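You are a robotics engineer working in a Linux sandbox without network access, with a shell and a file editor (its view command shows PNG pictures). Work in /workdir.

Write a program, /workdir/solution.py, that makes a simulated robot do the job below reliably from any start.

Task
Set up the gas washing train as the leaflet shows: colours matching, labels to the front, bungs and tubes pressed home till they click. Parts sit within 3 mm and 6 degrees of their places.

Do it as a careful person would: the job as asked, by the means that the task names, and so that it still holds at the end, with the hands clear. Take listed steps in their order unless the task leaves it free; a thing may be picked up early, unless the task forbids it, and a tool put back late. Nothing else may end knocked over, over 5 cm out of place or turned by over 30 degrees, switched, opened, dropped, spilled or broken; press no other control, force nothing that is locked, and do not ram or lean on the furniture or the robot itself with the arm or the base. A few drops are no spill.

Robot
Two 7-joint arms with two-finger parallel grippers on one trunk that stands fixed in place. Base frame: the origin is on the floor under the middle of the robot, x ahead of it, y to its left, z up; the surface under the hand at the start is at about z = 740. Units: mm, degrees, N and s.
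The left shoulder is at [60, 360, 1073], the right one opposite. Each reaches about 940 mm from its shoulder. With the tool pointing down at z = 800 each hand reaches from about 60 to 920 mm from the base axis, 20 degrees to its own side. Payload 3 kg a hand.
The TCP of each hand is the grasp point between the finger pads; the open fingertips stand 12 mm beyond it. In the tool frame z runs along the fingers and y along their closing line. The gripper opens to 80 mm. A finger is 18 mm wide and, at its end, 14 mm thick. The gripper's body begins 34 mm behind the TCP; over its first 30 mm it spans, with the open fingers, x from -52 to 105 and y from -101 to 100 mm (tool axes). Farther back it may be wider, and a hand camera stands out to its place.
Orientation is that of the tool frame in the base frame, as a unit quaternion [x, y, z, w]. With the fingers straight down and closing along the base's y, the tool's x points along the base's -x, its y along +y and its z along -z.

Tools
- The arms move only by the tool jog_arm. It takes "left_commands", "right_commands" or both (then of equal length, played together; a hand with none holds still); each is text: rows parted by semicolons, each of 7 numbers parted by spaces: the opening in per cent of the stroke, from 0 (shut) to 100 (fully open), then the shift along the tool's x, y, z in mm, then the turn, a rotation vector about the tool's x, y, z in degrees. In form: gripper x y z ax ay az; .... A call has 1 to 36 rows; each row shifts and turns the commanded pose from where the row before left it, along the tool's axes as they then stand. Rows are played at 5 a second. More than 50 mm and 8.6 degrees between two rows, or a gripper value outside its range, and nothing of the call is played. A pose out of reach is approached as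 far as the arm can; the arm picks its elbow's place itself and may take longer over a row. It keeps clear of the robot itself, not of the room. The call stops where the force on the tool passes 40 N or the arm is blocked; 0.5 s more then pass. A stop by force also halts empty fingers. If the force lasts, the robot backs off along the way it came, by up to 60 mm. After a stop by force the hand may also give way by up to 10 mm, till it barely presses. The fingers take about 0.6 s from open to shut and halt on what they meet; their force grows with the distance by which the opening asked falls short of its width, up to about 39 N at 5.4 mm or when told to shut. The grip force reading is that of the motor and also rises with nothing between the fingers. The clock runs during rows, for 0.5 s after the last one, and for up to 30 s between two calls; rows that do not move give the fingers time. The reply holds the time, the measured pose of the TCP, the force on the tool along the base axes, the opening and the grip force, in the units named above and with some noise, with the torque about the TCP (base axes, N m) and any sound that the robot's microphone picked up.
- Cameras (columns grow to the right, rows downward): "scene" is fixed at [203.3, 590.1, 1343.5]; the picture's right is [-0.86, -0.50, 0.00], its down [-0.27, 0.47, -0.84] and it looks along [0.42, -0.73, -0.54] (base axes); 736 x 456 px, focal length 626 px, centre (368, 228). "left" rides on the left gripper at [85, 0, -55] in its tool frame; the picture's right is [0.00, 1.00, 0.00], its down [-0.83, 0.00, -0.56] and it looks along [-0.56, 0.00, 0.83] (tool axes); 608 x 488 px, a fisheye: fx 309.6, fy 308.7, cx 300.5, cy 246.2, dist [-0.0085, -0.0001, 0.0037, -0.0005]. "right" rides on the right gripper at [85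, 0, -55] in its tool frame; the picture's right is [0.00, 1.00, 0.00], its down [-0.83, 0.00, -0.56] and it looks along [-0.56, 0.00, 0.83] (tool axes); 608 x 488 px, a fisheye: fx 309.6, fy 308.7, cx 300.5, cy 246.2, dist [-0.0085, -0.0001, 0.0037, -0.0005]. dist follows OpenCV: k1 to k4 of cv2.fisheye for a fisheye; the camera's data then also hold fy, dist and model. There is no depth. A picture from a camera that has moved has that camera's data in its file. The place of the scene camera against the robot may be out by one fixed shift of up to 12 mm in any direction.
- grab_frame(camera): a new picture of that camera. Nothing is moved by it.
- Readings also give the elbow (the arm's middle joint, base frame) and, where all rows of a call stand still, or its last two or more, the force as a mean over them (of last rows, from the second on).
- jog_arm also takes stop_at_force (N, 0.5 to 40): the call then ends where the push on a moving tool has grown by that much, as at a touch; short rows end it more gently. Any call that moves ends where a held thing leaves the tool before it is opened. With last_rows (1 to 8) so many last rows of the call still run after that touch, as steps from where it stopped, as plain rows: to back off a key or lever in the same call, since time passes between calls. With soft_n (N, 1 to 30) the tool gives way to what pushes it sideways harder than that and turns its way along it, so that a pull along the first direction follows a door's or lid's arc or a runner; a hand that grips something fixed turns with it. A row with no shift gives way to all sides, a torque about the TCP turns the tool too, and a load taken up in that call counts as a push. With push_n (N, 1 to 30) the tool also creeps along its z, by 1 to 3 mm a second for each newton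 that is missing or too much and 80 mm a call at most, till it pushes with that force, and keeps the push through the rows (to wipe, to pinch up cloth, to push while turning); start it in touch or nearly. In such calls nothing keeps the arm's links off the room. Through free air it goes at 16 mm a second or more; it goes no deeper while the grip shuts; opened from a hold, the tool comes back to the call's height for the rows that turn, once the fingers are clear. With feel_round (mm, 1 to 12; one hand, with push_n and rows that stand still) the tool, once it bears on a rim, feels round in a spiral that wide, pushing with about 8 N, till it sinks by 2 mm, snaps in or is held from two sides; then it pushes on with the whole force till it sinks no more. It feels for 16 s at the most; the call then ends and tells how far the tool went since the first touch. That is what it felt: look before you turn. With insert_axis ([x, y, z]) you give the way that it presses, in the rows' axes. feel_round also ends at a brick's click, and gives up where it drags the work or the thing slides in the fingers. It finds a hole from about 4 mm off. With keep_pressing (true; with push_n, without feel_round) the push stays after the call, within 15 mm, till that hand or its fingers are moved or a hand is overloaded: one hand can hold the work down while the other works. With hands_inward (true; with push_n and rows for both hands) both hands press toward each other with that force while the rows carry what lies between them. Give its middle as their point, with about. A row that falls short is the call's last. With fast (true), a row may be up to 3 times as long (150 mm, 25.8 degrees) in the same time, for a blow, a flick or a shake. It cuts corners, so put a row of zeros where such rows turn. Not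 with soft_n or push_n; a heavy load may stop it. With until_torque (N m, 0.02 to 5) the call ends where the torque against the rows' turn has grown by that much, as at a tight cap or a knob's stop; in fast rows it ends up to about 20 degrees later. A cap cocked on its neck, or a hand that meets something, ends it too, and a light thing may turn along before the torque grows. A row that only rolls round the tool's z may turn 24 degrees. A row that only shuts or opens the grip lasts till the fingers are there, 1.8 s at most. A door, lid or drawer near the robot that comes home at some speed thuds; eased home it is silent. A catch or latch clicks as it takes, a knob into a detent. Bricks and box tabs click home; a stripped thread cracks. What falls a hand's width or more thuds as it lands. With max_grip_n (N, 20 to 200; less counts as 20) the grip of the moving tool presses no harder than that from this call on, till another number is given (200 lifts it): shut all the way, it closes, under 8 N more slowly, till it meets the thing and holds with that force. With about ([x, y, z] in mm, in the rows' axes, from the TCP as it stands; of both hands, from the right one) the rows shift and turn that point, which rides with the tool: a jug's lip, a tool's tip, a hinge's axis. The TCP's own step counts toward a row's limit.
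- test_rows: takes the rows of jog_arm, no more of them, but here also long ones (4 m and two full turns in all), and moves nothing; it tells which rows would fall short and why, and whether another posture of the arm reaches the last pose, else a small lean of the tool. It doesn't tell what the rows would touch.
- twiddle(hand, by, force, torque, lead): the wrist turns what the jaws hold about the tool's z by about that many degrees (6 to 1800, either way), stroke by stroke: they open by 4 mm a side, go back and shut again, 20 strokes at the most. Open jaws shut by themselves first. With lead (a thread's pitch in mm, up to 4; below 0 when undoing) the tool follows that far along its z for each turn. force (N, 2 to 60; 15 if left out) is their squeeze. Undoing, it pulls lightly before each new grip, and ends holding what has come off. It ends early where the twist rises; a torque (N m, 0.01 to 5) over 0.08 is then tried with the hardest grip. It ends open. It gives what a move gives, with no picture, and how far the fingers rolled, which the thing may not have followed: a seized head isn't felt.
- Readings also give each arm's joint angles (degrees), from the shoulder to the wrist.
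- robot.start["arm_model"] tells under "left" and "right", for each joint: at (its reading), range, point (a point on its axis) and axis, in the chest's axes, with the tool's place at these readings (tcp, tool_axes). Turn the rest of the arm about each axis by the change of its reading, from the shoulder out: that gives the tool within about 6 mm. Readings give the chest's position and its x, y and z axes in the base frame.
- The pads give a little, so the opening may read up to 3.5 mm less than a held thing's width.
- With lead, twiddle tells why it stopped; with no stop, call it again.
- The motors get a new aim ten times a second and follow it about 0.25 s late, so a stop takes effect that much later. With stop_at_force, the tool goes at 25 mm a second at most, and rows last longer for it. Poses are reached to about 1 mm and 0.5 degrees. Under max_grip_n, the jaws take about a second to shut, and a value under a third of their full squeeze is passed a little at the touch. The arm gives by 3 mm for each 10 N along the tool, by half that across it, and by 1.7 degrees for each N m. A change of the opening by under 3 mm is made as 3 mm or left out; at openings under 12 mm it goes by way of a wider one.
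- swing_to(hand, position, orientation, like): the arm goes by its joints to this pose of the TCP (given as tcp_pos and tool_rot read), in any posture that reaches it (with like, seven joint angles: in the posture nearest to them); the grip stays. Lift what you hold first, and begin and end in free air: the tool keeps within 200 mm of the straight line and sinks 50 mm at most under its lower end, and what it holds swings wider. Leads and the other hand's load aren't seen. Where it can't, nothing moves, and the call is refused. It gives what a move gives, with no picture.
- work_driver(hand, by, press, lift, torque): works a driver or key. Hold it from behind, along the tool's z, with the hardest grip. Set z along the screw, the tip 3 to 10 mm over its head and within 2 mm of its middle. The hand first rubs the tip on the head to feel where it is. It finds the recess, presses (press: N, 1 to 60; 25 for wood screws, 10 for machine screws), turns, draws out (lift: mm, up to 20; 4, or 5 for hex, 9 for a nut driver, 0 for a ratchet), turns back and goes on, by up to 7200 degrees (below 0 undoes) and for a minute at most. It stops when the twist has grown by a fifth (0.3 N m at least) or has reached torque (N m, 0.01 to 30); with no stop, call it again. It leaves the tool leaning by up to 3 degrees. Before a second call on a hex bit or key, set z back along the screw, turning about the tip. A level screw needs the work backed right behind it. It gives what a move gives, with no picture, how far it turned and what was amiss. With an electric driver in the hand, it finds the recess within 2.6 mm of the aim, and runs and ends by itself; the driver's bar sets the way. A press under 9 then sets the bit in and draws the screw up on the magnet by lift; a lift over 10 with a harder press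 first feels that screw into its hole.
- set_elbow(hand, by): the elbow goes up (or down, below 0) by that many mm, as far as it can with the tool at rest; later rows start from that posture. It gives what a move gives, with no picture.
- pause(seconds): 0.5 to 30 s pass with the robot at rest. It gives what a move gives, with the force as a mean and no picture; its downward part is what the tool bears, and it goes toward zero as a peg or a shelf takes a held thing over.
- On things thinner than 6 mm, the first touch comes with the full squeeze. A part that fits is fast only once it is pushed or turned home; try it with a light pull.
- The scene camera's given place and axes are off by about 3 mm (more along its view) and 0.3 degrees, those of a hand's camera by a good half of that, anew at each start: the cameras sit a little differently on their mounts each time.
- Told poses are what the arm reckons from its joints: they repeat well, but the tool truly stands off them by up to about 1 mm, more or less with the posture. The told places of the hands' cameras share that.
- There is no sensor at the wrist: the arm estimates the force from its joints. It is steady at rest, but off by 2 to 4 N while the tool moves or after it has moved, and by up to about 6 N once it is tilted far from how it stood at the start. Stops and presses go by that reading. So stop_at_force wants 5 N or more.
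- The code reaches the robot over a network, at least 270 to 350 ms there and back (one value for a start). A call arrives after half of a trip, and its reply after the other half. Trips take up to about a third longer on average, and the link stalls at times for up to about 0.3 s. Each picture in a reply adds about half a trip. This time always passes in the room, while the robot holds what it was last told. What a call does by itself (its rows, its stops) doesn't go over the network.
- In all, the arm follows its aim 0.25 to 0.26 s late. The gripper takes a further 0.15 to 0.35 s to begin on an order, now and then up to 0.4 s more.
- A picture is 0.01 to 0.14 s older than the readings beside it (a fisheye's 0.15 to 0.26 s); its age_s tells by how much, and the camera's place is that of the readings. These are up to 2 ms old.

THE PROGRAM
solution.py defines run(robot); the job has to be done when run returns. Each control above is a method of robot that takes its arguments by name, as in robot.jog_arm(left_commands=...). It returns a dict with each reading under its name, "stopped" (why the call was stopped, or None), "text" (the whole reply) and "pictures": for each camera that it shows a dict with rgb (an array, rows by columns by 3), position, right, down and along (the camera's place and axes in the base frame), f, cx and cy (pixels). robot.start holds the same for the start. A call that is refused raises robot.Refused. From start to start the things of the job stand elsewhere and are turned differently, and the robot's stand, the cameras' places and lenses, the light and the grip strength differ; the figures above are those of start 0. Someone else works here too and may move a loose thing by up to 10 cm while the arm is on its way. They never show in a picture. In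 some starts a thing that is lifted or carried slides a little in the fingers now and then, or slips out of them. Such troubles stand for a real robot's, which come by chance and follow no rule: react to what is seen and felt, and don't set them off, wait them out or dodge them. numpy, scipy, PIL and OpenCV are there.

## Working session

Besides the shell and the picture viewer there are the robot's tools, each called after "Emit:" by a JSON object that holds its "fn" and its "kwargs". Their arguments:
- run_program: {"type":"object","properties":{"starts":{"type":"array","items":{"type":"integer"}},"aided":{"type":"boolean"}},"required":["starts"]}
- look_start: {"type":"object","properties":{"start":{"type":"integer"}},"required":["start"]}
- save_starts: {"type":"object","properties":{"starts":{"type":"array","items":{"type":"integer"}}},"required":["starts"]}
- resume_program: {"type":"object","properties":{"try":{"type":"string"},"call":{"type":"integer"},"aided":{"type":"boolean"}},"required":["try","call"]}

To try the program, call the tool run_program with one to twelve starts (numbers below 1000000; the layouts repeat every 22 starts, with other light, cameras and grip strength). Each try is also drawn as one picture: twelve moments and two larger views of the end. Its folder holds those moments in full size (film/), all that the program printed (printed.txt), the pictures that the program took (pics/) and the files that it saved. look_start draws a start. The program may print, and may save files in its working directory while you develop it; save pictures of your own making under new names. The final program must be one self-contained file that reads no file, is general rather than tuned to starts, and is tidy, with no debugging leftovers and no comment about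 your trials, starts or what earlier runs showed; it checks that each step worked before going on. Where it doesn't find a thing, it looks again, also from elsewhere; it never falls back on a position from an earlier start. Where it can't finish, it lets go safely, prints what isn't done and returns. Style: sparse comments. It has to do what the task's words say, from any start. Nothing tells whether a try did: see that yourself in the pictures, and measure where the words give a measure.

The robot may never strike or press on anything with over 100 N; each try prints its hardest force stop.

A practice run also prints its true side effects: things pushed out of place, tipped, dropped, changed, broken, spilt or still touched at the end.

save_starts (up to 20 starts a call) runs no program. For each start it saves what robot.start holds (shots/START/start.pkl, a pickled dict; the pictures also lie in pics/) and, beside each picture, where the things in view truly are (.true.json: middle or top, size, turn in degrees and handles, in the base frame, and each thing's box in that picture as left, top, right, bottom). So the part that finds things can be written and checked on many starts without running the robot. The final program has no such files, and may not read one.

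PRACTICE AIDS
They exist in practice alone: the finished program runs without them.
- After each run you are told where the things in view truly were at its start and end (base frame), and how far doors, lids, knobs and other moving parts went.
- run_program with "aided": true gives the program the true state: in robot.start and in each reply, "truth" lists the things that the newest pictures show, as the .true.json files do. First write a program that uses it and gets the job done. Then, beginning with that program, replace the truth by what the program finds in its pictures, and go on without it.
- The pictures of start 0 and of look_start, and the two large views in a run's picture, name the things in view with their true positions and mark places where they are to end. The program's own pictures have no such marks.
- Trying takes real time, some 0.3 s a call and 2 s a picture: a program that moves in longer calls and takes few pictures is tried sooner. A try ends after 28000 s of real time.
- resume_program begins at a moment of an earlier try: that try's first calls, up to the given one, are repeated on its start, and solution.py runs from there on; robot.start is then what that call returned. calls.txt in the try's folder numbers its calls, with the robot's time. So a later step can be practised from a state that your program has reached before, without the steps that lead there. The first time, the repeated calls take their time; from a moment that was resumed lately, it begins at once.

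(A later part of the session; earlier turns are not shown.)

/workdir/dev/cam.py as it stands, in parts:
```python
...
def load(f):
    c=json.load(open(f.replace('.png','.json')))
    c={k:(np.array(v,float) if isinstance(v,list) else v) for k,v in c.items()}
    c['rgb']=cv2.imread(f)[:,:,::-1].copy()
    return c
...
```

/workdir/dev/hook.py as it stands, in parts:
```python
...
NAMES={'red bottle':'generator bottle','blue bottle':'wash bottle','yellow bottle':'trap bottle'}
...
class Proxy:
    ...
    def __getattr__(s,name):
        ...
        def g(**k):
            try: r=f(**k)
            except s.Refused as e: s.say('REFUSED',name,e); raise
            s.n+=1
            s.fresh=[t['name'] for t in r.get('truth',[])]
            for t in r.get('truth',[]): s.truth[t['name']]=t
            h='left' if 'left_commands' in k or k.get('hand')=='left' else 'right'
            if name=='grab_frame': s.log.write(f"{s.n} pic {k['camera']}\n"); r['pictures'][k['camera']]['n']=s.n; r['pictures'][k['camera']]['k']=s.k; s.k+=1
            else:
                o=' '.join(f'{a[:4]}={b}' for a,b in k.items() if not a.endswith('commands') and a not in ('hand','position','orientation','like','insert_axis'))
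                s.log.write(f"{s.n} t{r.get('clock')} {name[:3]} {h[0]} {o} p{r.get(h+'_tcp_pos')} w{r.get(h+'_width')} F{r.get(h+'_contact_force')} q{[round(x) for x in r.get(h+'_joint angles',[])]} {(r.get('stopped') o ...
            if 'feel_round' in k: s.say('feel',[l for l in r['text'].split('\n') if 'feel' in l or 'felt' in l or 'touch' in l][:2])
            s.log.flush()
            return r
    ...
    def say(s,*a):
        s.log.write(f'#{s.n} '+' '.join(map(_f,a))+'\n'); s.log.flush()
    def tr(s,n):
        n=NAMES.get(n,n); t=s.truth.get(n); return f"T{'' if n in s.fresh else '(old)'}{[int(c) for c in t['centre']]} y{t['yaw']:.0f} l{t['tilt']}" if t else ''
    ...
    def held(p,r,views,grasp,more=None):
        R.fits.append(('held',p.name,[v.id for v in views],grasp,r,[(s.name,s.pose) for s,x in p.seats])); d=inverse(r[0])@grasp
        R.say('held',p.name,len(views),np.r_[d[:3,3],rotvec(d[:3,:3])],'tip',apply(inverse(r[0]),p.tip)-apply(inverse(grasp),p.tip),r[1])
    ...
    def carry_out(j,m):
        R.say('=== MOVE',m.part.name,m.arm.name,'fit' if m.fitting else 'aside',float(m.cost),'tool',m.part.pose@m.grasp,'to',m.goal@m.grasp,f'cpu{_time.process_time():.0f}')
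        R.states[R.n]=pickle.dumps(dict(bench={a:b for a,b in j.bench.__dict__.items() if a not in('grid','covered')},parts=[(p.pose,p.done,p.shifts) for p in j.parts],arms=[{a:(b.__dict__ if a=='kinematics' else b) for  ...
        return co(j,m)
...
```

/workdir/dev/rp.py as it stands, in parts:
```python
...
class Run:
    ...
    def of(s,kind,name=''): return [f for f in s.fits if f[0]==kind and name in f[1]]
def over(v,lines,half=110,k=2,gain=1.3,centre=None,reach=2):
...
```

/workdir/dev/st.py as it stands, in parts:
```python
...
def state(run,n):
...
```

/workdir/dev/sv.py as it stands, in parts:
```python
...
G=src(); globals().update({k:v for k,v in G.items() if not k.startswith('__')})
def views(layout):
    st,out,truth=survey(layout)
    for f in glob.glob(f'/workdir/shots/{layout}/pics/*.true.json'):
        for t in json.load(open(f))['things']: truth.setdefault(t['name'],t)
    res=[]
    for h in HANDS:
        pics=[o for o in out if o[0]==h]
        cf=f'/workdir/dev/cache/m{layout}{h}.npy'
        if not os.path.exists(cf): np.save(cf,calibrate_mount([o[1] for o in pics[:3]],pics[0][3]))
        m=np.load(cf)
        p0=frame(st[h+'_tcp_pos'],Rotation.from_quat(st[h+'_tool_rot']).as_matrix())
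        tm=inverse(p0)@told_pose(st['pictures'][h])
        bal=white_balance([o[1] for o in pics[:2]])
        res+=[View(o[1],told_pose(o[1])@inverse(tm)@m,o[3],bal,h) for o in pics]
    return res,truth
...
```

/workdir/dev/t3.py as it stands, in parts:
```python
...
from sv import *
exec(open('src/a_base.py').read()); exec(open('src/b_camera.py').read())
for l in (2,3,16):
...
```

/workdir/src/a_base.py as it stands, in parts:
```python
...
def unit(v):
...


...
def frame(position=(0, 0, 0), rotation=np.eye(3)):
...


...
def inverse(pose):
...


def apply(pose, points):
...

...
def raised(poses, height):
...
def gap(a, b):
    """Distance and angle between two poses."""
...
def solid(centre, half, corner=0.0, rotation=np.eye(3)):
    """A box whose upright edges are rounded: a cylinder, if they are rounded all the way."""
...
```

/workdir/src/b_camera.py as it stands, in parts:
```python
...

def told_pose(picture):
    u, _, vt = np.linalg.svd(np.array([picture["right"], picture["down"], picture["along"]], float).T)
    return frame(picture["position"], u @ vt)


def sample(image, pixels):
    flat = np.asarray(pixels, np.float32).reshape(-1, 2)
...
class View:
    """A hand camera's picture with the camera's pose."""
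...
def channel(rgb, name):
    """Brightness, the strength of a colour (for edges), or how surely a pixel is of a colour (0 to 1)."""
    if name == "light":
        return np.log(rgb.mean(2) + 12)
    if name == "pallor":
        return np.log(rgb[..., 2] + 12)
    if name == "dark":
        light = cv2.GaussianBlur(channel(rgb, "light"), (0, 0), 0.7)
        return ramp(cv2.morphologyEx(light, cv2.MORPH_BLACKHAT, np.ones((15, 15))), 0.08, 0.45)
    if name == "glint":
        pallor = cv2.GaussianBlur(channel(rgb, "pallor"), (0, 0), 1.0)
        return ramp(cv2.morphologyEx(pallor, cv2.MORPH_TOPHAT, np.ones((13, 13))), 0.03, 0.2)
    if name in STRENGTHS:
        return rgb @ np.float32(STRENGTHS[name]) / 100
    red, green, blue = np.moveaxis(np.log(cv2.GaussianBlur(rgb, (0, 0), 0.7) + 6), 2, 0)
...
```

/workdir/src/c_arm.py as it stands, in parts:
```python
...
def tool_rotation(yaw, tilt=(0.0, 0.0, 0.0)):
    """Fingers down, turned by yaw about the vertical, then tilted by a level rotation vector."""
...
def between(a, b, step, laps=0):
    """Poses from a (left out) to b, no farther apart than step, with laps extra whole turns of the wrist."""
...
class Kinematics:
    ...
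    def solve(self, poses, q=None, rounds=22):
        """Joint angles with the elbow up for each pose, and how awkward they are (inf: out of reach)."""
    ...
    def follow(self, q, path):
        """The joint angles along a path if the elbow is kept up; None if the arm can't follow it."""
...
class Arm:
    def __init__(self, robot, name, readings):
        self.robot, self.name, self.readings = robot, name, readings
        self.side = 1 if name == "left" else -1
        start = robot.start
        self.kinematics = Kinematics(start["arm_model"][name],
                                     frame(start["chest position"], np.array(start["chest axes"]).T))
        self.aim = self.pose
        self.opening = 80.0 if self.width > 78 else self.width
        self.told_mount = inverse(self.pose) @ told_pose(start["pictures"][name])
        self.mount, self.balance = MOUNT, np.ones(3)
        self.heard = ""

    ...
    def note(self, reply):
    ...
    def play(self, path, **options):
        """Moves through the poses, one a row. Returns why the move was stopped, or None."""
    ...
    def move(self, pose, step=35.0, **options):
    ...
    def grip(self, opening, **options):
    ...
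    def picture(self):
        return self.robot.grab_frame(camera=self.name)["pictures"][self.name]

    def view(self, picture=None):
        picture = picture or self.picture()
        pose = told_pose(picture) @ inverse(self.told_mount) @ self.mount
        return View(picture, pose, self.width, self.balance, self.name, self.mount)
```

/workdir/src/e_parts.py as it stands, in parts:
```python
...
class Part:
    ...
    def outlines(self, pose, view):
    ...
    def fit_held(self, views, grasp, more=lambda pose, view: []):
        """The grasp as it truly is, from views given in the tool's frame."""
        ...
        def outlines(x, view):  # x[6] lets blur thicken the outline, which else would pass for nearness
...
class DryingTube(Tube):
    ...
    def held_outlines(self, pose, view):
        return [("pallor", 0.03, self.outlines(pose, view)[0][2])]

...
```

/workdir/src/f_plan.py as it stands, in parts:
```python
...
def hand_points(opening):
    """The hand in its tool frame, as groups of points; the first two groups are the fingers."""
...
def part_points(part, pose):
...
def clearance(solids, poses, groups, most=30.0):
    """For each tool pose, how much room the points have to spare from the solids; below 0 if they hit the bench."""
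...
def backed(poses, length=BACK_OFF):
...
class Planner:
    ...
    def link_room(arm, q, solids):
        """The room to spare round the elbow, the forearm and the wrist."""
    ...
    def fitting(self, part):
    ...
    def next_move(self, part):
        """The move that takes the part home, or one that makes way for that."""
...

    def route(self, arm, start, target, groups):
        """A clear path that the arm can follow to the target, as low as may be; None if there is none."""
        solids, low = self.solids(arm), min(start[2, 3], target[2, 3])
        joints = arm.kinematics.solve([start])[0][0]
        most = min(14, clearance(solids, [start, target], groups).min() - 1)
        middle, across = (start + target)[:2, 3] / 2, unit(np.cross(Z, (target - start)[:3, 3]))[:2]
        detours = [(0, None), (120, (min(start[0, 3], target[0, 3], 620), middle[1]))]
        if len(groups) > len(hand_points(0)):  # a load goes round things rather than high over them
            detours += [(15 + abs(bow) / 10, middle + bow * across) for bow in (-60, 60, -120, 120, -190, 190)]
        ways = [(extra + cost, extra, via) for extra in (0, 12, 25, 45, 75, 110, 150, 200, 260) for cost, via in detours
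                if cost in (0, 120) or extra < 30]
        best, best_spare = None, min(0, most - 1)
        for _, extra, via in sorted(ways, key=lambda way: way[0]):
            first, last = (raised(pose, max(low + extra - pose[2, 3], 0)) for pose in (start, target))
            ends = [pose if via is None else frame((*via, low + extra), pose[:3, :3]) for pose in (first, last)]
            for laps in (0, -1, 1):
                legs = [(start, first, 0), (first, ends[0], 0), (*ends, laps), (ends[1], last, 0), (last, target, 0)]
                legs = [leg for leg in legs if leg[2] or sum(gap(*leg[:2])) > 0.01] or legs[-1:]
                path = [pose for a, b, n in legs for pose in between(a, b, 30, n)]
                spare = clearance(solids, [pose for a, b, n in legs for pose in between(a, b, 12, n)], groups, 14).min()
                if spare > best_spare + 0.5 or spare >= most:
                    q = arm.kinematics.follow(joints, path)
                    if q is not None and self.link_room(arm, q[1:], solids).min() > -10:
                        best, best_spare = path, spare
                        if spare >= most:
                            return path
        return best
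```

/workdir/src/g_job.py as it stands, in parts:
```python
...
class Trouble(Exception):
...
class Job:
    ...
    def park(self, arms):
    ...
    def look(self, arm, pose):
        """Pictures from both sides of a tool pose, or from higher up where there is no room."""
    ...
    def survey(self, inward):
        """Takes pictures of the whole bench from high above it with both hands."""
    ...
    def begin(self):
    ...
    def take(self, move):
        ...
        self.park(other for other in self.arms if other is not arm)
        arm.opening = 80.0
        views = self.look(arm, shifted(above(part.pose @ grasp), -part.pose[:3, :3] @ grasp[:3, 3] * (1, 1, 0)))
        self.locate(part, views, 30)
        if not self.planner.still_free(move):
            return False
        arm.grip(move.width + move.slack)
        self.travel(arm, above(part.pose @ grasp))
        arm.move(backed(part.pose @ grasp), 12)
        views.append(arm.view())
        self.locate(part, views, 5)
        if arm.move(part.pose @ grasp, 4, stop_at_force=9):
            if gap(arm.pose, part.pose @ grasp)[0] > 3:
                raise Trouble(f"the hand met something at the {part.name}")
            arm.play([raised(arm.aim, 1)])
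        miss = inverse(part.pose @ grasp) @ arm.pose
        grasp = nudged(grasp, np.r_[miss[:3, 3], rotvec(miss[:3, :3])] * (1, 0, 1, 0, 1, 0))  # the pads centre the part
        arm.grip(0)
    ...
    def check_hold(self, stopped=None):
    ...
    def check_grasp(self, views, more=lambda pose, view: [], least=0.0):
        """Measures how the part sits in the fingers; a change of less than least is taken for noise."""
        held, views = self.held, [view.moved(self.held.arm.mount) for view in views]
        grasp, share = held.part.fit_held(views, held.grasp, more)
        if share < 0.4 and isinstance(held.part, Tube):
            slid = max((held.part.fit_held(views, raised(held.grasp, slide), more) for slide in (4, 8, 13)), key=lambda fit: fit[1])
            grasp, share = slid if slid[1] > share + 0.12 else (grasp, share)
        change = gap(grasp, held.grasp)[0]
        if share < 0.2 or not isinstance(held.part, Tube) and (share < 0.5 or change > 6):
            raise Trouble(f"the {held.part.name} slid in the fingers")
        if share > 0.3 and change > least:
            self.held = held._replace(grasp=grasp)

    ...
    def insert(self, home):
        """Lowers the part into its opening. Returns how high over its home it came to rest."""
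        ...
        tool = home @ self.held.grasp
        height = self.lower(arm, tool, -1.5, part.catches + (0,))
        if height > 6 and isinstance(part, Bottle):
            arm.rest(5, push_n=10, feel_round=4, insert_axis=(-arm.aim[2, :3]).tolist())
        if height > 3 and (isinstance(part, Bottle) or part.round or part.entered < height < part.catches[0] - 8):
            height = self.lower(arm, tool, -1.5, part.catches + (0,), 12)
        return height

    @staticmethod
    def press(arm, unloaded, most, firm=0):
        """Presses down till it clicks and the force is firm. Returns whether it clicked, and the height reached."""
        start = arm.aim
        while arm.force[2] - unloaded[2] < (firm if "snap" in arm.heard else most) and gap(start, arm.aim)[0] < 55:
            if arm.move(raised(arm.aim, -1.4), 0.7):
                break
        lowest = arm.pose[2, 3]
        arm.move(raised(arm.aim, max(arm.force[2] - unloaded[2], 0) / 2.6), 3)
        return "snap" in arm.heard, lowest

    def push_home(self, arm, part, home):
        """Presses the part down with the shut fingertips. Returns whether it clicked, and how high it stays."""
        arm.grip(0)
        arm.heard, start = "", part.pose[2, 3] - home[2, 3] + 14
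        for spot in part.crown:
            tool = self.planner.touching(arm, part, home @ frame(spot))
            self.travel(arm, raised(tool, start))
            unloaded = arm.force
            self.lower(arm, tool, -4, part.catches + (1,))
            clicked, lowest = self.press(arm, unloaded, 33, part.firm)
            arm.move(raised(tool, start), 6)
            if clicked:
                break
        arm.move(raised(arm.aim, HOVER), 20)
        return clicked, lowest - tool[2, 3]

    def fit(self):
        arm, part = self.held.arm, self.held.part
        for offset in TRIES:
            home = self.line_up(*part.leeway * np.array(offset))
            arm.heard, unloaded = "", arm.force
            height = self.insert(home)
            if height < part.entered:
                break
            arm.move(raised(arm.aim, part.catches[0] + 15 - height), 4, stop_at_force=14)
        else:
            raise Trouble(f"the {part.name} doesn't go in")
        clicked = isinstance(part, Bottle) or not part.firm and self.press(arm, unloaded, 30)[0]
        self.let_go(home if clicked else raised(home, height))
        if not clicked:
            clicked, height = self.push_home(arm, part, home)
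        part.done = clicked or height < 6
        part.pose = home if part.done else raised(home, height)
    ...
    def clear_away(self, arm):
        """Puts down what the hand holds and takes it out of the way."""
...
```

```bash
cd /workdir && export OMP_NUM_THREADS=1 OPENBLAS_NUM_THREADS=1; cp -r src dev/src_024; python3 - <<'E'
import re
def sub(f,a,b,n=1):
    s=open(f).read(); assert s.count(a)>=1,(f,a); open(f,'w').write(s.replace(a,b) if n==0 else s.replace(a,b,n))
sub('src/b_camera.py','''def told_pose(picture):
    u, _, vt = np.linalg.svd(np.array([picture["right"], picture["down"], picture["along"]], float).T)
    return frame(picture["position"], u @ vt)


''','')
sub('dev/sv.py','def views(layout):','''def told_pose(picture):
    u, _, vt = np.linalg.svd(np.array([picture["right"], picture["down"], picture["along"]], float).T)
    return frame(picture["position"], u @ vt)
def views(layout):''')
sub('src/c_arm.py','''        self.told_mount = inverse(self.pose) @ told_pose(start["pictures"][name])
''','')
sub('src/c_arm.py','''        return self.robot.grab_frame(camera=self.name)["pictures"][self.name]
''','''        reply = self.robot.grab_frame(camera=self.name)
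        self.note(reply)
        return dict(reply["pictures"][self.name], tool=self.pose)
''')
sub('src/c_arm.py','''        pose = told_pose(picture) @ inverse(self.told_mount) @ self.mount
        return View(picture, pose, self.width''','''        return View(picture, picture["tool"] @ self.mount, self.width''')
sub('src/b_camera.py','''    if name == "dark":''','''    if name == "whiteness":
        return np.log(rgb.min(2) + 12)
    if name == "dark":''')
sub('src/e_parts.py','return [("pallor", 0.03, self.outlines(pose, view)[0][2])]','return [("whiteness", 0.02, self.outlines(pose, view)[0][2])]')
sub('src/g_job.py','''            grasp, share = slid if slid[1] > share + 0.12 else (grasp, share)
        change = gap(grasp, held.grasp)[0]
        if share < 0.2 or not isinstance(held.part, Tube) and (share < 0.5 or change > 6):''','''            grasp, share = slid if slid[1] > max(share + 0.12, 0.42) else (grasp, share)
        change = gap(grasp, held.grasp)[0]
        if not isinstance(held.part, Tube) and (share < 0.5 or change > 6):''')
s=open('src/f_plan.py').read()
i=s.index('    def route(')
s=s[:i]+'''    @staticmethod
    def detours(start, target, loaded):
        """Costs, extra heights and corners of ways between two points; a load goes round things rather than over."""
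        middle, across = (start + target)[:2] / 2, unit(np.cross(Z, target - start))[:2]
        drawn_in = (min(start[0], target[0], 620), middle[1])
        ways = [(extra + cost, extra, corners) for extra in (0, 12, 25, 45, 75, 110, 150, 200, 260)
                for cost, corners in ((0, (start[:2], target[:2])), (120, (drawn_in, drawn_in)))]
        for extra, bow in itertools.product((0, 12, 25), (-60, 60, -90, 90, -130, 130, -190, 190)) if loaded else ():
            cost, lane = extra + 15 + abs(bow) / 10, (target[0] + bow, target[1])
            ways += [(cost, extra, (middle + bow * across,) * 2), (cost + 4, extra, (start[:2], lane)),
                     (cost + 8, extra, ((lane[0], start[1]), lane))]
        return sorted(ways, key=lambda way: way[0])

    def route(self, arm, start, target, groups):
        """A clear path that the arm can follow to the target, as low as may be; None if there is none."""
        solids, low = self.solids(arm), min(start[2, 3], target[2, 3])
        joints = arm.kinematics.solve([start])[0][0]
        most = min(14, clearance(solids, [start, target], groups).min() - 1)
        best, best_spare = None, min(0, most - 1)
        for _, extra, corners in self.detours(start[:3, 3], target[:3, 3], len(groups) > len(hand_points(0))):
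            first, last = (raised(pose, max(low + extra - pose[2, 3], 0)) for pose in (start, target))
            ends = [frame((*corner, pose[2, 3] if np.allclose(corner, pose[:2, 3]) else low + extra), pose[:3, :3])
                    for corner, pose in zip(corners, (first, last))]
            for laps in (0, -1, 1):
                legs = [(start, first, 0), (first, ends[0], 0), (*ends, laps), (ends[1], last, 0), (last, target, 0)]
                legs = [leg for leg in legs if leg[2] or sum(gap(*leg[:2])) > 0.01] or legs[-1:]
                path = [pose for a, b, n in legs for pose in between(a, b, 30, n)]
                spare = clearance(solids, [pose for a, b, n in legs for pose in between(a, b, 12, n)], groups, 14).min()
                if spare > best_spare + 0.5 or spare >= most:
                    q = arm.kinematics.follow(joints, path)
                    if len(path) < 4 if q is None else self.link_room(arm, q[1:], solids).min() > -10:
                        best, best_spare = path, spare
                        if spare >= most:
                            return path
        return best
'''
open('src/f_plan.py','w').write(s)
sub('src/g_job.py','''        arm.move(backed(part.pose @ grasp), 12)
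        views''','''        if arm.move(backed(part.pose @ grasp), 5, stop_at_force=12):
            raise Trouble(f"the hand met something over the {part.name}")
        views''')
sub('dev/hook.py','''s.log.write(f"{s.n} pic {k['camera']}\\n");''','''s.log.write(f"{s.n} pic {k['camera']} {r.get(k['camera']+'_tcp_pos')}\\n");''')
E
cat > /tmp/a.py <<'E'
import sys,time; sys.path.insert(0,'/workdir/dev')
from st import *
from rp import *
for run,n,k in (('024_start62',92,2),('023_start58',None,2),('022_start51',None,2)):
    S=pickle.load(open(glob.glob(f'/workdir/runs/{run}*')[0]+'/states.pkl','rb')); 
    n=max(c for c in S if c<{'024_start62':100,'023_start58':196,'022_start51':95}[run])
    P=state(run,n); part=P.parts[k]; t=time.time(); m=P.fitting(part); t=time.time()-t
    tool=part.pose@m.grasp; part.pose=None
    path=P.route(m.arm,raised(tool,33),raised(m.goal@m.grasp,27),hand_points(50)+part_points(part,inverse(m.grasp)))
    print(run,n,round(t,1),[tuple(p[:3,3].round().astype(int).tolist()) for p in path[::3]])
r=Run('024_start65'); part=r.parts['drying tube']; f=r.of('held','drying')[0]
print(part.fit_held([r.view(i,True) for i in f[2]],f[3])[1])
for run in ('024_start59','024_start60','024_start63','024_start67','024_start74'):
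  r=Run(run); part=r.parts['drying tube']; f=r.of('held','drying')[0]
  g,s=part.fit_held([r.view(i,True) for i in f[2]],f[3]); print(run,round(f[4][1],2),round(s,2),apply(inverse(g),part.tip)-apply(inverse(f[4][0]),part.tip))
E
python3 /tmp/a.py
```

```text
024_start62 92 1.0 [(523, 288, 830), (495, 230, 830), (495, 144, 830), (495, 57, 830), (495, -30, 830), (585, -30, 830)]
023_start58 181 0.7 [(470, 97, 830), (479, 11, 830), (479, 11, 830), (533, -10, 830)]
022_start51 83 1.1 [(605, 322, 830), (522, 322, 830), (495, 268, 830), (495, 188, 830), (495, 107, 830), (495, 27, 830), (495, -53, 830), (555, -80, 830)]
0.4791666666666667
024_start59 0.67 0.62 [-0.1  0.  -0. ]
024_start60 0.92 0.92 [0. 0. 0.]
024_start63 0.92 0.94 [ 0.  0. -0.]
024_start67 0.9 0.92 [-0. -0.  0.]
024_start74 0.77 0.81 [-0.  0. -0.]
```

```bash
cd /workdir && cat > dev/drop.py <<'E'

import random
DROPS={}; RNG=random.Random(0)
_sweep=Job.sweep
def _dropping(j,arm,path):
    if j.held and DROPS.get(j.held.part.name) is not None and len(path)>2:
        rise=DROPS.pop(j.held.part.name)
        path=[raised(p,min(rise,25*(i+1))) for i,p in enumerate(path)]
        k=RNG.randrange(3 if rise else 0,max(len(path)-1,4 if rise else 1))
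        _sweep(j,arm,path[:k]) if k else None
        R.say('DROP',j.held.part.name,arm.pose)
        arm.opening=j.held.width+22; arm.play((path[k:] or path[-1:])[:3]); arm.play([raised(arm.aim,40)]); arm.grip(0)
        j.check_hold('left the tool')
    return _sweep(j,arm,path)
Job.sweep=_dropping
E
cat > dev/collect.py <<'E'

def _work(j):
    st=j.arms[0].robot.start; seed=int(st['left_tcp_pos'][0]*10+st['right_tcp_pos'][1]*10); RNG.seed(seed)
    j.begin(); j.search=lambda: None
    kind=RNG.random()<0.45
    names=['blue link tube','yellow link tube','drying tube'] if kind else ['blue bottle','yellow bottle','red bung','blue bung','yellow bung']
    DROPS.update({n:0 for n in names})
    if not kind: DROPS['yellow bottle']=70; DROPS['blue bottle']=RNG.choice([0,30])
    lost=[]
    for part in j.parts:
        if part.name=='thistle funnel' or not kind and isinstance(part,Tube): continue
        for _ in range(3):
            if part.done or part.pose is None: break
            move=j.planner.next_move(part)
            if not move: break
            j.carry_out(move)
        if part.pose is None:
            lost.append(part)
            t=R.truth.get(NAMES.get(part.name,part.name)); j.planner.fixed.append(solid(t['centre'],(45,45,45),45))
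    for arm in j.arms: j.clear_away(arm)
    j.survey(0)
    j.planner.fixed=j.bench.solids()
    for part in lost:
        c=np.array(R.truth[NAMES.get(part.name,part.name)]['centre'],float)
        arm=j.arms[int(c[1]<0)]
        with contextlib.suppress(Trouble):
            j.park(a for a in j.arms if a is not arm)
            vs=j.look(arm,frame((c[0],c[1],max(c[2]+105,905)),tool_rotation(0)))
            R.say('CLOSE',part.name,[v.id for v in vs],R.tr(part.name))
    j.park(j.arms)
Job.work=_work
E
./build dev/hook.py dev/drop.py dev/collect.py
```

```text
1884 solution.py
```

Emit:
{"fn": "run_program", "kwargs": {"starts": [66,68,69,70,71,72,73,75,76,77,78,79], "aided": true}}

```text
start 66: the program ran to its end; ended at 315 s after 164 calls; force stops 0; side effects: none; picture: runs/025_start66/film.png
truly, at the start (base frame, mm): generator bottle middle [520.0, -145.0, 782.0], turned -72.0 degrees; wash bottle middle [611.0, 217.0, 782.0], turned -13.0 degrees; trap bottle middle [497.0, -13.0, 782.0], turned -168.0 degrees; red bung middle [769.0, 159.0, 753.0], turned -75.0 degrees; blue bung middle [622.0, -329.0, 753.0], turned -177.0 degrees; yellow bung middle [740.0, -180.0, 753.0], turned -166.0 degrees; blue link tube middle [823.0, 3.0, 805.0], turned -92.0 degrees; yellow link tube middle [816.0, -165.0, 805.0], turned -92.0 degrees; thistle funnel middle [610.0, 105.0, 751.0], turned -161.0 degrees; drying tube middle [825.0, 84.0, 848.0], turned -92.0 degrees; sodium ball middle [649.0, 400.0, 763.0], turned -90.0 degrees; chloride ball middle [711.0, 400.0, 772.0], turned -90.0 degrees; chloride ball middle [649.0, 460.0, 772.0], turned -90.0 degrees; sodium ball middle [711.0, 460.0, 763.0], turned -90.0 degrees; peg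 board middle [680.0, 460.0, 751.0], turned -90.0 degrees; thumb nut middle [810.0, 396.0, 755.0], turned 90.0 degrees
truly, at the end (base frame, mm): generator bottle middle [453.0, -107.0, 782.0], turned -66.0 degrees; wash bottle middle [619.0, 145.0, 782.0], turned -39.0 degrees; trap bottle middle [621.0, -85.0, 806.0], turned -99.0 degrees; red bung middle [725.0, 95.0, 753.0], turned -112.0 degrees; blue bung middle [622.0, -329.0, 753.0], turned -177.0 degrees; yellow bung middle [740.0, -180.0, 753.0], turned -166.0 degrees; blue link tube middle [823.0, 3.0, 805.0], turned -92.0 degrees; yellow link tube middle [816.0, -165.0, 805.0], turned -92.0 degrees; thistle funnel middle [610.0, 104.0, 751.0], turned -84.0 degrees; drying tube middle [825.0, 84.0, 848.0], turned -92.0 degrees; sodium ball middle [649.0, 400.0, 763.0], turned -90.0 degrees; chloride ball middle [649.0, 460.0, 772.0], turned -90.0 degrees; chloride ball middle [711.0, 400.0, 772.0], turned -90.0 degrees; sodium ball middle [649.0, 520.0, 763.0], turned -90.0 degrees; peg board middle [680.0, 460.0, 751.0], turned -90.0 degrees; sodium ball middle [711.0, 460.0, 763.0], turned -90.0 degrees
the red bottle isn't where it was: looking again.
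the red bottle isn't where it was: looking again.
the red bottle isn't where it was: looking again.
the blue bottle slipped out: looking again.
the yellow bottle slipped out: looking again.
the red bung slipped out: looking again.

start 68: the program ran to its end; ended at 464 s after 244 calls; force stops 0; side effects: none; picture: runs/025_start68/film.png
truly, at the start (base frame, mm): generator bottle middle [631.0, -322.0, 782.0], turned -86.0 degrees; wash bottle middle [590.0, 190.0, 782.0], turned 116.0 degrees; trap bottle middle [486.0, 261.0, 782.0], turned 113.0 degrees; red bung middle [758.0, 284.0, 753.0], turned -32.0 degrees; blue bung middle [820.0, -174.0, 753.0], turned 6.0 degrees; yellow bung middle [658.0, -168.0, 753.0], turned 157.0 degrees; blue link tube middle [873.0, 128.0, 805.0], turned -82.0 degrees; yellow link tube middle [895.0, -39.0, 805.0], turned -82.0 degrees; thistle funnel middle [642.0, 12.0, 766.0], turned -42.0 degrees; drying tube middle [862.0, 208.0, 848.0], turned -82.0 degrees
truly, at the end (base frame, mm): generator bottle middle [685.0, 150.0, 788.0], turned -90.0 degrees; wash bottle middle [569.0, 76.0, 782.0], turned 143.0 degrees; trap bottle middle [686.0, 9.0, 806.0], turned -89.0 degrees; red bung middle [710.0, 248.0, 753.0], turned 95.0 degrees; blue bung middle [765.0, -44.0, 753.0], turned -44.0 degrees; yellow bung middle [658.0, -168.0, 753.0], turned 157.0 degrees; blue link tube middle [873.0, 128.0, 805.0], turned -82.0 degrees; yellow link tube middle [895.0, -39.0, 805.0], turned -82.0 degrees; thistle funnel middle [433.0, 34.0, 749.0], turned 60.0 degrees; drying tube middle [862.0, 208.0, 848.0], turned -82.0 degrees
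the blue bottle slipped out: looking again.
the yellow bottle slipped out: looking again.
the red bung slipped out: looking again.
the blue bung slipped out: looking again.

start 69: the program ran to its end; ended at 718 s after 394 calls; force stops 0; side effects: none; picture: runs/025_start69/film.png
truly, at the start (base frame, mm): generator bottle middle [802.0, -154.0, 782.0], turned -66.0 degrees; wash bottle middle [709.0, 352.0, 782.0], turned -75.0 degrees; trap bottle middle [510.0, 96.0, 782.0], turned -46.0 degrees; red bung middle [664.0, 267.0, 753.0], turned -64.0 degrees; blue bung middle [601.0, -263.0, 753.0], turned 68.0 degrees; yellow bung middle [643.0, -152.0, 753.0], turned -58.0 degrees; blue link tube middle [807.0, 197.0, 805.0], turned -88.0 degrees; yellow link tube middle [814.0, 29.0, 805.0], turned -88.0 degrees; thistle funnel middle [563.0, -63.0, 749.0], turned 0.0 degrees; drying tube middle [803.0, 278.0, 848.0], turned -88.0 degrees; tubing rack middle [810.0, 133.0, 783.0], turned -88.0 degrees; leaflet middle [967.0, 87.0, 873.0], turned -91.0 degrees; sodium ball middle [649.0, 500.0, 763.0], turned -90.0 degrees; chloride ball middle [711.0, 500.0, 772.0], turned -90.0 degrees; thumb nut middle [810.0, 496.0, 755.0], turned 90.0 degrees; chloride ball middle [649.0, 560.0, 772.0], turned -90.0 degrees
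truly, at the end (base frame, mm): generator bottle middle [635.0, 150.0, 788.0], turned -90.0 degrees; wash bottle middle [634.0, 61.0, 788.0], turned -90.0 degrees; trap bottle middle [636.0, -29.0, 788.0], turned -90.0 degrees; red bung middle [635.0, 150.0, 831.0], turned -89.0 degrees; blue bung middle [634.0, 61.0, 831.0], turned -90.0 degrees; yellow bung middle [636.0, -29.0, 831.0], turned -90.0 degrees; blue link tube middle [726.0, 403.0, 745.0], turned 0.0 degrees; yellow link tube middle [761.0, 221.0, 784.0], turned 100.0 degrees; thistle funnel middle [563.0, -63.0, 749.0], turned 0.0 degrees; drying tube middle [705.0, -15.0, 749.0], turned -9.0 degrees; sodium ball middle [649.0, 500.0, 763.0], turned -90.0 degrees; chloride ball middle [649.0, 560.0, 772.0], turned -90.0 degrees
the arm fell short: looking again.
the blue link tube slipped out: looking again.
the yellow link tube slipped out: looking again.
the drying tube slipped out: looking again.

start 70: the program ran to its end; ended at 665 s after 352 calls; force stops 0; side effects: none; picture: runs/025_start70/film.png
truly, at the start (base frame, mm): generator bottle middle [476.0, 31.0, 782.0], turned 80.0 degrees; wash bottle middle [659.0, 313.0, 782.0], turned 18.0 degrees; trap bottle middle [677.0, 97.0, 782.0], turned 28.0 degrees; red bung middle [671.0, 218.0, 753.0], turned -105.0 degrees; blue bung middle [617.0, -273.0, 753.0], turned -132.0 degrees; yellow bung middle [537.0, -158.0, 753.0], turned -146.0 degrees; blue link tube middle [787.0, 61.0, 805.0], turned -94.0 degrees; yellow link tube middle [774.0, -108.0, 805.0], turned -94.0 degrees; thistle funnel middle [696.0, -88.0, 749.0], turned -8.0 degrees; drying tube middle [793.0, 141.0, 848.0], turned -94.0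 degrees; sodium ball middle [599.0, 450.0, 763.0], turned -90.0 degrees; chloride ball middle [661.0, 450.0, 772.0], turned -90.0 degrees; chloride ball middle [599.0, 510.0, 772.0], turned -90.0 degrees; sodium ball middle [661.0, 510.0, 763.0], turned -90.0 degrees; peg board middle [630.0, 510.0, 751.0], turned -90.0 degrees; thumb nut middle [760.0, 446.0, 755.0], turned 90.0 degrees
truly, at the end (base frame, mm): generator bottle middle [585.0, 99.0, 788.0], turned -90.0 degrees; wash bottle middle [585.0, 10.0, 788.0], turned -90.0 degrees; trap bottle middle [585.0, -81.0, 788.0], turned -90.0 degrees; red bung middle [585.0, 99.0, 831.0], turned -90.0 degrees; blue bung middle [585.0, 10.0, 831.0], turned -90.0 degrees; yellow bung middle [585.0, -81.0, 831.0], turned -89.0 degrees; blue link tube middle [786.0, 310.0, 745.0], turned 138.0 degrees; yellow link tube middle [754.0, 132.0, 747.0], turned 98.0 degrees; thistle funnel middle [725.0, -90.0, 750.0], turned 18.0 degrees; drying tube middle [708.0, -8.0, 749.0], turned 173.0 degrees; sodium ball middle [599.0, 450.0, 763.0], turned -90.0 degrees; chloride ball middle [599.0, 510.0, 772.0], turned -90.0 degrees; chloride ball middle [661.0, 450.0, 772.0], turned -90.0 degrees; peg board middle [630.0, 510.0, 751.0], turned -90.0 degrees; sodium ball middle [599.0, 570.0, 763.0], turned -90.0 degrees; sodium ball middle [661.0, 510.0, 763.0], turned -90.0 degrees
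the blue link tube slipped out: looking again.
the yellow link tube slipped out: looking again.
the drying tube slipped out: looking again.

start 71: the program ran to its end; ended at 653 s after 357 calls; force stops 0; side effects: none; picture: runs/025_start71/film.png
truly, at the start (base frame, mm): generator bottle middle [846.0, -272.0, 782.0], turned 155.0 degrees; wash bottle middle [541.0, 144.0, 782.0], turned -171.0 degrees; trap bottle middle [594.0, -69.0, 782.0], turned -14.0 degrees; red bung middle [646.0, 201.0, 753.0], turned -142.0 degrees; blue bung middle [609.0, -254.0, 753.0], turned -169.0 degrees; yellow bung middle [765.0, -147.0, 753.0], turned 60.0 degrees; blue link tube middle [868.0, 92.0, 805.0], turned -79.0 degrees; yellow link tube middle [901.0, -74.0, 805.0], turned -79.0 degrees; thistle funnel middle [732.0, 151.0, 749.0], turned 38.0 degrees; drying tube middle [852.0, 171.0, 848.0], turned -79.0 degrees
truly, at the end (base frame, mm): generator bottle middle [686.0, 100.0, 788.0], turned -90.0 degrees; wash bottle middle [686.0, 11.0, 788.0], turned -90.0 degrees; trap bottle middle [685.0, -80.0, 788.0], turned -90.0 degrees; red bung middle [686.0, 100.0, 831.0], turned -90.0 degrees; blue bung middle [686.0, 11.0, 831.0], turned -90.0 degrees; yellow bung middle [685.0, -80.0, 831.0], turned -90.0 degrees; blue link tube middle [726.0, 297.0, 745.0], turned 152.0 degrees; yellow link tube middle [833.0, -11.0, 748.0], turned -101.0 degrees; thistle funnel middle [761.0, 173.0, 750.0], turned -137.0 degrees; drying tube middle [796.0, 69.0, 749.0], turned 86.0 degrees; sodium ball middle [699.0, 450.0, 763.0], turned -90.0 degrees; chloride ball middle [699.0, 510.0, 772.0], turned -90.0 degrees
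the blue link tube slipped out: looking again.
the yellow link tube slipped out: looking again.
the drying tube slipped out: looking again.

start 72: the program ran to its end; ended at 362 s after 193 calls; force stops 0; side effects: none; picture: runs/025_start72/film.png
truly, at the start (base frame, mm): generator bottle middle [521.0, -24.0, 782.0], turned -44.0 degrees; wash bottle middle [813.0, 269.0, 782.0], turned 31.0 degrees; trap bottle middle [583.0, 321.0, 782.0], turned -3.0 degrees; red bung middle [677.0, 242.0, 753.0], turned -37.0 degrees; blue bung middle [586.0, -264.0, 753.0], turned 65.0 degrees; yellow bung middle [596.0, -138.0, 753.0], turned -112.0 degrees; blue link tube middle [845.0, 105.0, 805.0], turned -101.0 degrees; yellow link tube middle [814.0, -61.0, 805.0], turned -101.0 degrees; thistle funnel middle [690.0, 142.0, 764.0], turned 32.0 degrees; drying tube middle [860.0, 184.0, 848.0], turned -101.0 degrees; sodium ball middle [649.0, 500.0, 763.0], turned -90.0 degrees; chloride ball middle [711.0, 500.0, 772.0], turned -90.0 degrees; tubing rack middle [833.0, 42.0, 783.0], turned -101.0 degrees; chloride ball middle [649.0, 560.0, 772.0], turned -90.0 degrees; peg board middle [680.0, 560.0, 751.0], turned -90.0 degrees; sodium ball middle [711.0, 560.0, 763.0], turned -90.0 degrees
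truly, at the end (base frame, mm): generator bottle middle [635.0, 150.0, 788.0], turned -90.0 degrees; wash bottle middle [615.0, 27.0, 806.0], turned 92.0 degrees; trap bottle middle [583.0, 321.0, 782.0], turned -3.0 degrees; red bung middle [553.0, 175.0, 753.0], turned -92.0 degrees; blue bung middle [586.0, -264.0, 753.0], turned 65.0 degrees; yellow bung middle [597.0, -112.0, 753.0], turned -107.0 degrees; blue link tube middle [845.0, 105.0, 805.0], turned -101.0 degrees; yellow link tube middle [814.0, -61.0, 805.0], turned -101.0 degrees; thistle funnel middle [466.0, 130.0, 750.0], turned 3.0 degrees; drying tube middle [860.0, 184.0, 848.0], turned -101.0 degrees; sodium ball middle [649.0, 500.0, 763.0], turned -90.0 degrees; chloride ball middle [649.0, 560.0, 772.0], turned -90.0 degrees
the blue bottle slipped out: looking again.
the red bung slipped out: looking again.
the yellow bung slipped out: looking again.

start 73: the program ran to its end; ended at 640 s after 355 calls; force stops 0; side effects: none; picture: runs/025_start73/film.png
truly, at the start (base frame, mm): generator bottle middle [540.0, -425.0, 782.0], turned 148.0 degrees; wash bottle middle [770.0, 235.0, 782.0], turned -173.0 degrees; trap bottle middle [633.0, 323.0, 782.0], turned 151.0 degrees; red bung middle [562.0, 219.0, 753.0], turned 72.0 degrees; blue bung middle [609.0, -273.0, 753.0], turned 40.0 degrees; yellow bung middle [515.0, -148.0, 753.0], turned 35.0 degrees; blue link tube middle [735.0, 75.0, 805.0], turned -90.0 degrees; yellow link tube middle [735.0, -94.0, 805.0], turned -90.0 degrees; thistle funnel middle [744.0, -238.0, 749.0], turned 168.0 degrees; drying tube middle [735.0, 155.0, 848.0], turned -90.0 degrees; tubing rack middle [735.0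, 10.0, 783.0], turned -90.0 degrees; chloride ball middle [661.0, 450.0, 772.0], turned -90.0 degrees; sodium ball middle [599.0, 450.0, 763.0], turned -90.0 degrees; thumb nut middle [760.0, 446.0, 755.0], turned 90.0 degrees; leaflet middle [974.0, 10.0, 873.0], turned -90.0 degrees; sodium ball middle [661.0, 510.0, 763.0], turned -90.0 degrees
truly, at the end (base frame, mm): generator bottle middle [585.0, 100.0, 788.0], turned -90.0 degrees; wash bottle middle [585.0, 11.0, 788.0], turned -91.0 degrees; trap bottle middle [586.0, -80.0, 788.0], turned -90.0 degrees; red bung middle [585.0, 100.0, 831.0], turned -90.0 degrees; blue bung middle [585.0, 11.0, 831.0], turned -90.0 degrees; yellow bung middle [586.0, -80.0, 831.0], turned -90.0 degrees; blue link tube middle [555.0, 238.0, 745.0], turned 99.0 degrees; yellow link tube middle [712.0, 103.0, 790.0], turned 109.0 degrees; thistle funnel middle [744.0, -238.0, 749.0], turned 168.0 degrees; drying tube middle [646.0, 18.0, 749.0], turned 14.0 degrees; sodium ball middle [599.0, 450.0, 763.0], turned -90.0 degrees; chloride ball middle [599.0, 510.0, 772.0], turned -90.0 degrees; chloride ball middle [661.0, 450.0, 772.0], turned -90.0 degrees; peg board middle [630.0, 510.0, 751.0], turned -90.0 degrees; sodium ball middle [599.0, 570.0, 763.0], turned -90.0 degrees; sodium ball middle [661.0, 510.0, 763.0], turned -90.0 degrees
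the blue link tube slipped out: looking again.
the yellow link tube slipped out: looking again.
the drying tube slipped out: looking again.

start 75: the program ran to its end; ended at 439 s after 230 calls; force stops 0; side effects: none; picture: runs/025_start75/film.png
truly, at the start (base frame, mm): generator bottle middle [764.0, -318.0, 782.0], turned -149.0 degrees; wash bottle middle [561.0, 413.0, 782.0], turned 54.0 degrees; trap bottle middle [609.0, 179.0, 782.0], turned 17.0 degrees; red bung middle [774.0, 229.0, 753.0], turned -104.0 degrees; blue bung middle [631.0, -265.0, 753.0], turned -168.0 degrees; yellow bung middle [718.0, -122.0, 753.0], turned 85.0 degrees; blue link tube middle [885.0, 165.0, 805.0], turned -95.0 degrees; yellow link tube middle [869.0, -3.0, 805.0], turned -95.0 degrees; thistle funnel middle [778.0, 100.0, 749.0], turned -13.0 degrees; drying tube middle [893.0, 245.0, 848.0], turned -95.0 degrees; sodium ball middle [699.0, 500.0, 763.0], turned -90.0 degrees
truly, at the end (base frame, mm): generator bottle middle [680.0, 150.0, 793.0], turned -90.0 degrees; wash bottle middle [535.0, 361.0, 782.0], turned 59.0 degrees; trap bottle middle [553.0, 142.0, 765.0], turned 86.0 degrees; red bung middle [657.0, 351.0, 753.0], turned -89.0 degrees; blue bung middle [675.0, -29.0, 768.0], turned -77.0 degrees; yellow bung middle [650.0, -154.0, 753.0], turned 85.0 degrees; blue link tube middle [885.0, 165.0, 805.0], turned -95.0 degrees; yellow link tube middle [869.0, -3.0, 805.0], turned -95.0 degrees; thistle funnel middle [778.0, 100.0, 749.0], turned -13.0 degrees; drying tube middle [893.0, 245.0, 848.0], turned -95.0 degrees
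the blue bottle isn't where it was: looking again.
the blue bottle isn't where it was: looking again.
the blue bottle isn't where it was: looking again.
the yellow bottle slipped out: looking again.
the red bung slipped out: looking again.
the blue bung slipped out: looking again.
the yellow bung slipped out: looking again.

start 76: the program ran to its end; ended at 844 s after 508 calls; force stops 0; side effects: none; picture: runs/025_start76/film.png
truly, at the start (base frame, mm): generator bottle middle [762.0, -320.0, 782.0], turned 74.0 degrees; wash bottle middle [737.0, 243.0, 782.0], turned -130.0 degrees; trap bottle middle [649.0, 301.0, 782.0], turned -71.0 degrees; red bung middle [632.0, 209.0, 753.0], turned -40.0 degrees; blue bung middle [601.0, -287.0, 753.0], turned -38.0 degrees; yellow bung middle [567.0, -190.0, 753.0], turned -78.0 degrees; blue link tube middle [786.0, 34.0, 805.0], turned -99.0 degrees; yellow link tube middle [761.0, -133.0, 805.0], turned -99.0 degrees; thistle funnel middle [660.0, -38.0, 749.0], turned 158.0 degrees; drying tube middle [798.0, 114.0, 848.0], turned -99.0 degrees; tubing rack middle [776.0, -29.0, 783.0], turned -99.0 degrees; chloride ball middle [661.0, 450.0, 772.0], turned -90.0 degrees; sodium ball middle [599.0, 450.0, 763.0], turned -90.0 degrees; thumb nut middle [760.0, 446.0, 755.0], turned 90.0 degrees; chloride ball middle [599.0, 510.0, 772.0], turned -90.0 degrees; leaflet middle [956.0, 61.0, 873.0], turned -89.0 degrees
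truly, at the end (base frame, mm): generator bottle middle [586.0, 101.0, 788.0], turned -90.0 degrees; wash bottle middle [738.0, 243.0, 782.0], turned -138.0 degrees; trap bottle middle [647.0, 301.0, 782.0], turned -71.0 degrees; red bung middle [586.0, 101.0, 831.0], turned -89.0 degrees; blue bung middle [585.0, 14.0, 759.0], turned -90.0 degrees; yellow bung middle [583.0, -81.0, 759.0], turned -91.0 degrees; blue link tube middle [652.0, 314.0, 745.0], turned 161.0 degrees; yellow link tube middle [721.0, 79.0, 745.0], turned 133.0 degrees; thistle funnel middle [634.0, -41.0, 764.0], turned -1.0 degrees; drying tube middle [733.0, -167.0, 751.0], turned -55.0 degrees; sodium ball middle [599.0, 450.0, 763.0], turned -90.0 degrees; chloride ball middle [599.0, 510.0, 772.0], turned -90.0 degrees; chloride ball middle [661.0, 450.0, 772.0], turned -90.0 degrees; peg board middle [630.0, 510.0, 751.0], turned -90.0 degrees; sodium ball middle [599.0, 570.0, 763.0], turned -90.0 degrees; sodium ball middle [661.0, 510.0, 763.0], turned -90.0 degrees
the blue bottle slid in the fingers: looking again.
the yellow bottle slid in the fingers: looking again.
The blue bung didn't click.
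The yellow bung didn't click.
the blue link tube slipped out: looking again.
the yellow link tube slipped out: looking again.
the drying tube slipped out: looking again.

start 77: the program ran to its end; ended at 410 s after 221 calls; force stops 0; side effects: none; picture: runs/025_start77/film.png
truly, at the start (base frame, mm): generator bottle middle [480.0, -98.0, 782.0], turned 25.0 degrees; wash bottle middle [513.0, 38.0, 782.0], turned -140.0 degrees; trap bottle middle [667.0, -62.0, 782.0], turned 3.0 degrees; red bung middle [726.0, 231.0, 753.0], turned -75.0 degrees; blue bung middle [683.0, -242.0, 753.0], turned 46.0 degrees; yellow bung middle [593.0, -215.0, 753.0], turned -119.0 degrees; blue link tube middle [756.0, 59.0, 805.0], turned -89.0 degrees; yellow link tube middle [759.0, -109.0, 805.0], turned -89.0 degrees; thistle funnel middle [672.0, 110.0, 749.0], turned -42.0 degrees; drying tube middle [755.0, 140.0, 848.0], turned -89.0 degrees; chloride ball middle [661.0, 450.0, 772.0], turned -90.0 degrees; sodium ball middle [599.0, 450.0, 763.0], turned -90.0 degrees; thumb nut middle [760.0, 446.0, 755.0], turned 90.0 degrees; tubing rack middle [757.0, -5.0, 783.0], turned -89.0 degrees; chloride ball middle [599.0, 510.0, 772.0], turned -90.0 degrees; sodium ball middle [661.0, 510.0, 763.0], turned -90.0 degrees
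truly, at the end (base frame, mm): generator bottle middle [586.0, 100.0, 788.0], turned -90.0 degrees; wash bottle middle [453.0, -54.0, 782.0], turned -83.0 degrees; trap bottle middle [657.0, 194.0, 765.0], turned 66.0 degrees; red bung middle [729.0, 231.0, 753.0], turned -74.0 degrees; blue bung middle [660.0, -198.0, 753.0], turned 22.0 degrees; yellow bung middle [527.0, -199.0, 753.0], turned 73.0 degrees; blue link tube middle [756.0, 59.0, 805.0], turned -89.0 degrees; yellow link tube middle [759.0, -110.0, 805.0], turned -89.0 degrees; thistle funnel middle [668.0, 112.0, 761.0], turned 144.0 degrees; drying tube middle [755.0, 140.0, 848.0], turned -89.0 degrees; sodium ball middle [599.0, 450.0, 763.0], turned -90.0 degrees; chloride ball middle [599.0, 510.0, 772.0], turned -90.0 degrees; chloride ball middle [661.0, 450.0, 772.0], turned -90.0 degrees; peg board middle [630.0, 510.0, 751.0], turned -90.0 degrees; sodium ball middle [599.0, 570.0, 763.0], turned -90.0 degrees; sodium ball middle [661.0, 510.0, 763.0], turned -90.0 degrees
the blue bottle slipped out: looking again.
the yellow bottle slipped out: looking again.
the red bung slipped out: looking again.
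the blue bung slipped out: looking again.
the yellow bung slipped out: looking again.

start 78: the program ran to its end; ended at 639 s after 345 calls; force stops 0; side effects: none; picture: runs/025_start78/film.png
truly, at the start (base frame, mm): generator bottle middle [575.0, -290.0, 782.0], turned -107.0 degrees; wash bottle middle [438.0, 206.0, 782.0], turned 82.0 degrees; trap bottle middle [496.0, 32.0, 782.0], turned 52.0 degrees; red bung middle [626.0, 234.0, 753.0], turned -85.0 degrees; blue bung middle [730.0, -306.0, 753.0], turned 35.0 degrees; yellow bung middle [596.0, -203.0, 753.0], turned -156.0 degrees; blue link tube middle [768.0, 96.0, 805.0], turned -100.0 degrees; yellow link tube middle [737.0, -71.0, 805.0], turned -100.0 degrees; thistle funnel middle [724.0, 210.0, 749.0], turned -9.0 degrees; drying tube middle [782.0, 175.0, 848.0], turned -100.0 degrees; tubing rack middle [756.0, 32.0, 783.0], turned -100.0 degrees; sodium ball middle [599.0, 450.0, 763.0], turned -90.0 degrees; chloride ball middle [661.0, 450.0, 772.0], turned -90.0 degrees; chloride ball middle [599.0, 510.0, 772.0], turned -90.0 degrees
truly, at the end (base frame, mm): generator bottle middle [585.0, 100.0, 788.0], turned -90.0 degrees; wash bottle middle [586.0, 10.0, 788.0], turned -90.0 degrees; trap bottle middle [585.0, -80.0, 788.0], turned -90.0 degrees; red bung middle [585.0, 100.0, 831.0], turned -91.0 degrees; blue bung middle [586.0, 10.0, 831.0], turned -90.0 degrees; yellow bung middle [585.0, -80.0, 831.0], turned -91.0 degrees; blue link tube middle [657.0, 294.0, 745.0], turned -176.0 degrees; yellow link tube middle [668.0, 259.0, 749.0], turned -175.0 degrees; thistle funnel middle [716.0, 211.0, 750.0], turned 137.0 degrees; drying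 tube middle [635.0, 1.0, 773.0], turned 153.0 degrees; sodium ball middle [599.0, 450.0, 763.0], turned -90.0 degrees; chloride ball middle [599.0, 510.0, 772.0], turned -90.0 degrees; chloride ball middle [661.0, 450.0, 772.0], turned -90.0 degrees; peg board middle [630.0, 510.0, 751.0], turned -90.0 degrees; sodium ball middle [599.0, 570.0, 763.0], turned -90.0 degrees; sodium ball middle [661.0, 510.0, 763.0], turned -90.0 degrees
the blue link tube slipped out: looking again.
the yellow link tube slipped out: looking again.
the drying tube slipped out: looking again.

start 79: the program ran to its end; ended at 429 s after 231 calls; force stops 0; side effects: none; picture: runs/025_start79/film.png
truly, at the start (base frame, mm): generator bottle middle [463.0, -67.0, 782.0], turned 109.0 degrees; wash bottle middle [536.0, 329.0, 782.0], turned 116.0 degrees; trap bottle middle [481.0, 57.0, 782.0], turned 54.0 degrees; red bung middle [714.0, 299.0, 753.0], turned 97.0 degrees; blue bung middle [541.0, -188.0, 753.0], turned -42.0 degrees; yellow bung middle [620.0, -196.0, 753.0], turned -173.0 degrees; blue link tube middle [679.0, 129.0, 805.0], turned -95.0 degrees; yellow link tube middle [664.0, -39.0, 805.0], turned -95.0 degrees; thistle funnel middle [755.0, -156.0, 749.0], turned 157.0 degrees; drying tube middle [686.0, 209.0, 848.0], turned -95.0 degrees; tubing rack middle [673.0, 65.0, 783.0], turned -95.0 degrees; sodium ball middle [599.0, 500.0, 763.0], turned -90.0 degrees; chloride ball middle [661.0, 500.0, 772.0], turned -90.0 degrees; chloride ball middle [599.0, 560.0, 772.0], turned -90.0 degrees; thumb nut middle [760.0, 496.0, 755.0], turned 90.0 degrees; sodium ball middle [661.0, 560.0, 763.0], turned -90.0 degrees
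truly, at the end (base frame, mm): generator bottle middle [585.0, 151.0, 788.0], turned -90.0 degrees; wash bottle middle [535.0, 330.0, 782.0], turned 116.0 degrees; trap bottle middle [354.0, 120.0, 765.0], turned -151.0 degrees; red bung middle [794.0, 308.0, 758.0], turned 174.0 degrees; blue bung middle [584.0, -33.0, 764.0], turned -90.0 degrees; yellow bung middle [477.0, -166.0, 753.0], turned -92.0 degrees; blue link tube middle [679.0, 129.0, 805.0], turned -95.0 degrees; yellow link tube middle [664.0, -39.0, 805.0], turned -95.0 degrees; thistle funnel middle [755.0, -156.0, 749.0], turned 157.0 degrees; drying tube middle [686.0, 209.0, 848.0], turned -95.0 degrees; sodium ball middle [599.0, 500.0, 763.0], turned -90.0 degrees; chloride ball middle [599.0, 560.0, 772.0], turned -90.0 degrees; chloride ball middle [661.0, 500.0, 772.0], turned -90.0 degrees
the blue bottle slipped out: looking again.
the yellow bottle slipped out: looking again.
the red bung slipped out: looking again.
the blue bung slipped out: looking again.
the yellow bung slipped out: looking again.
```

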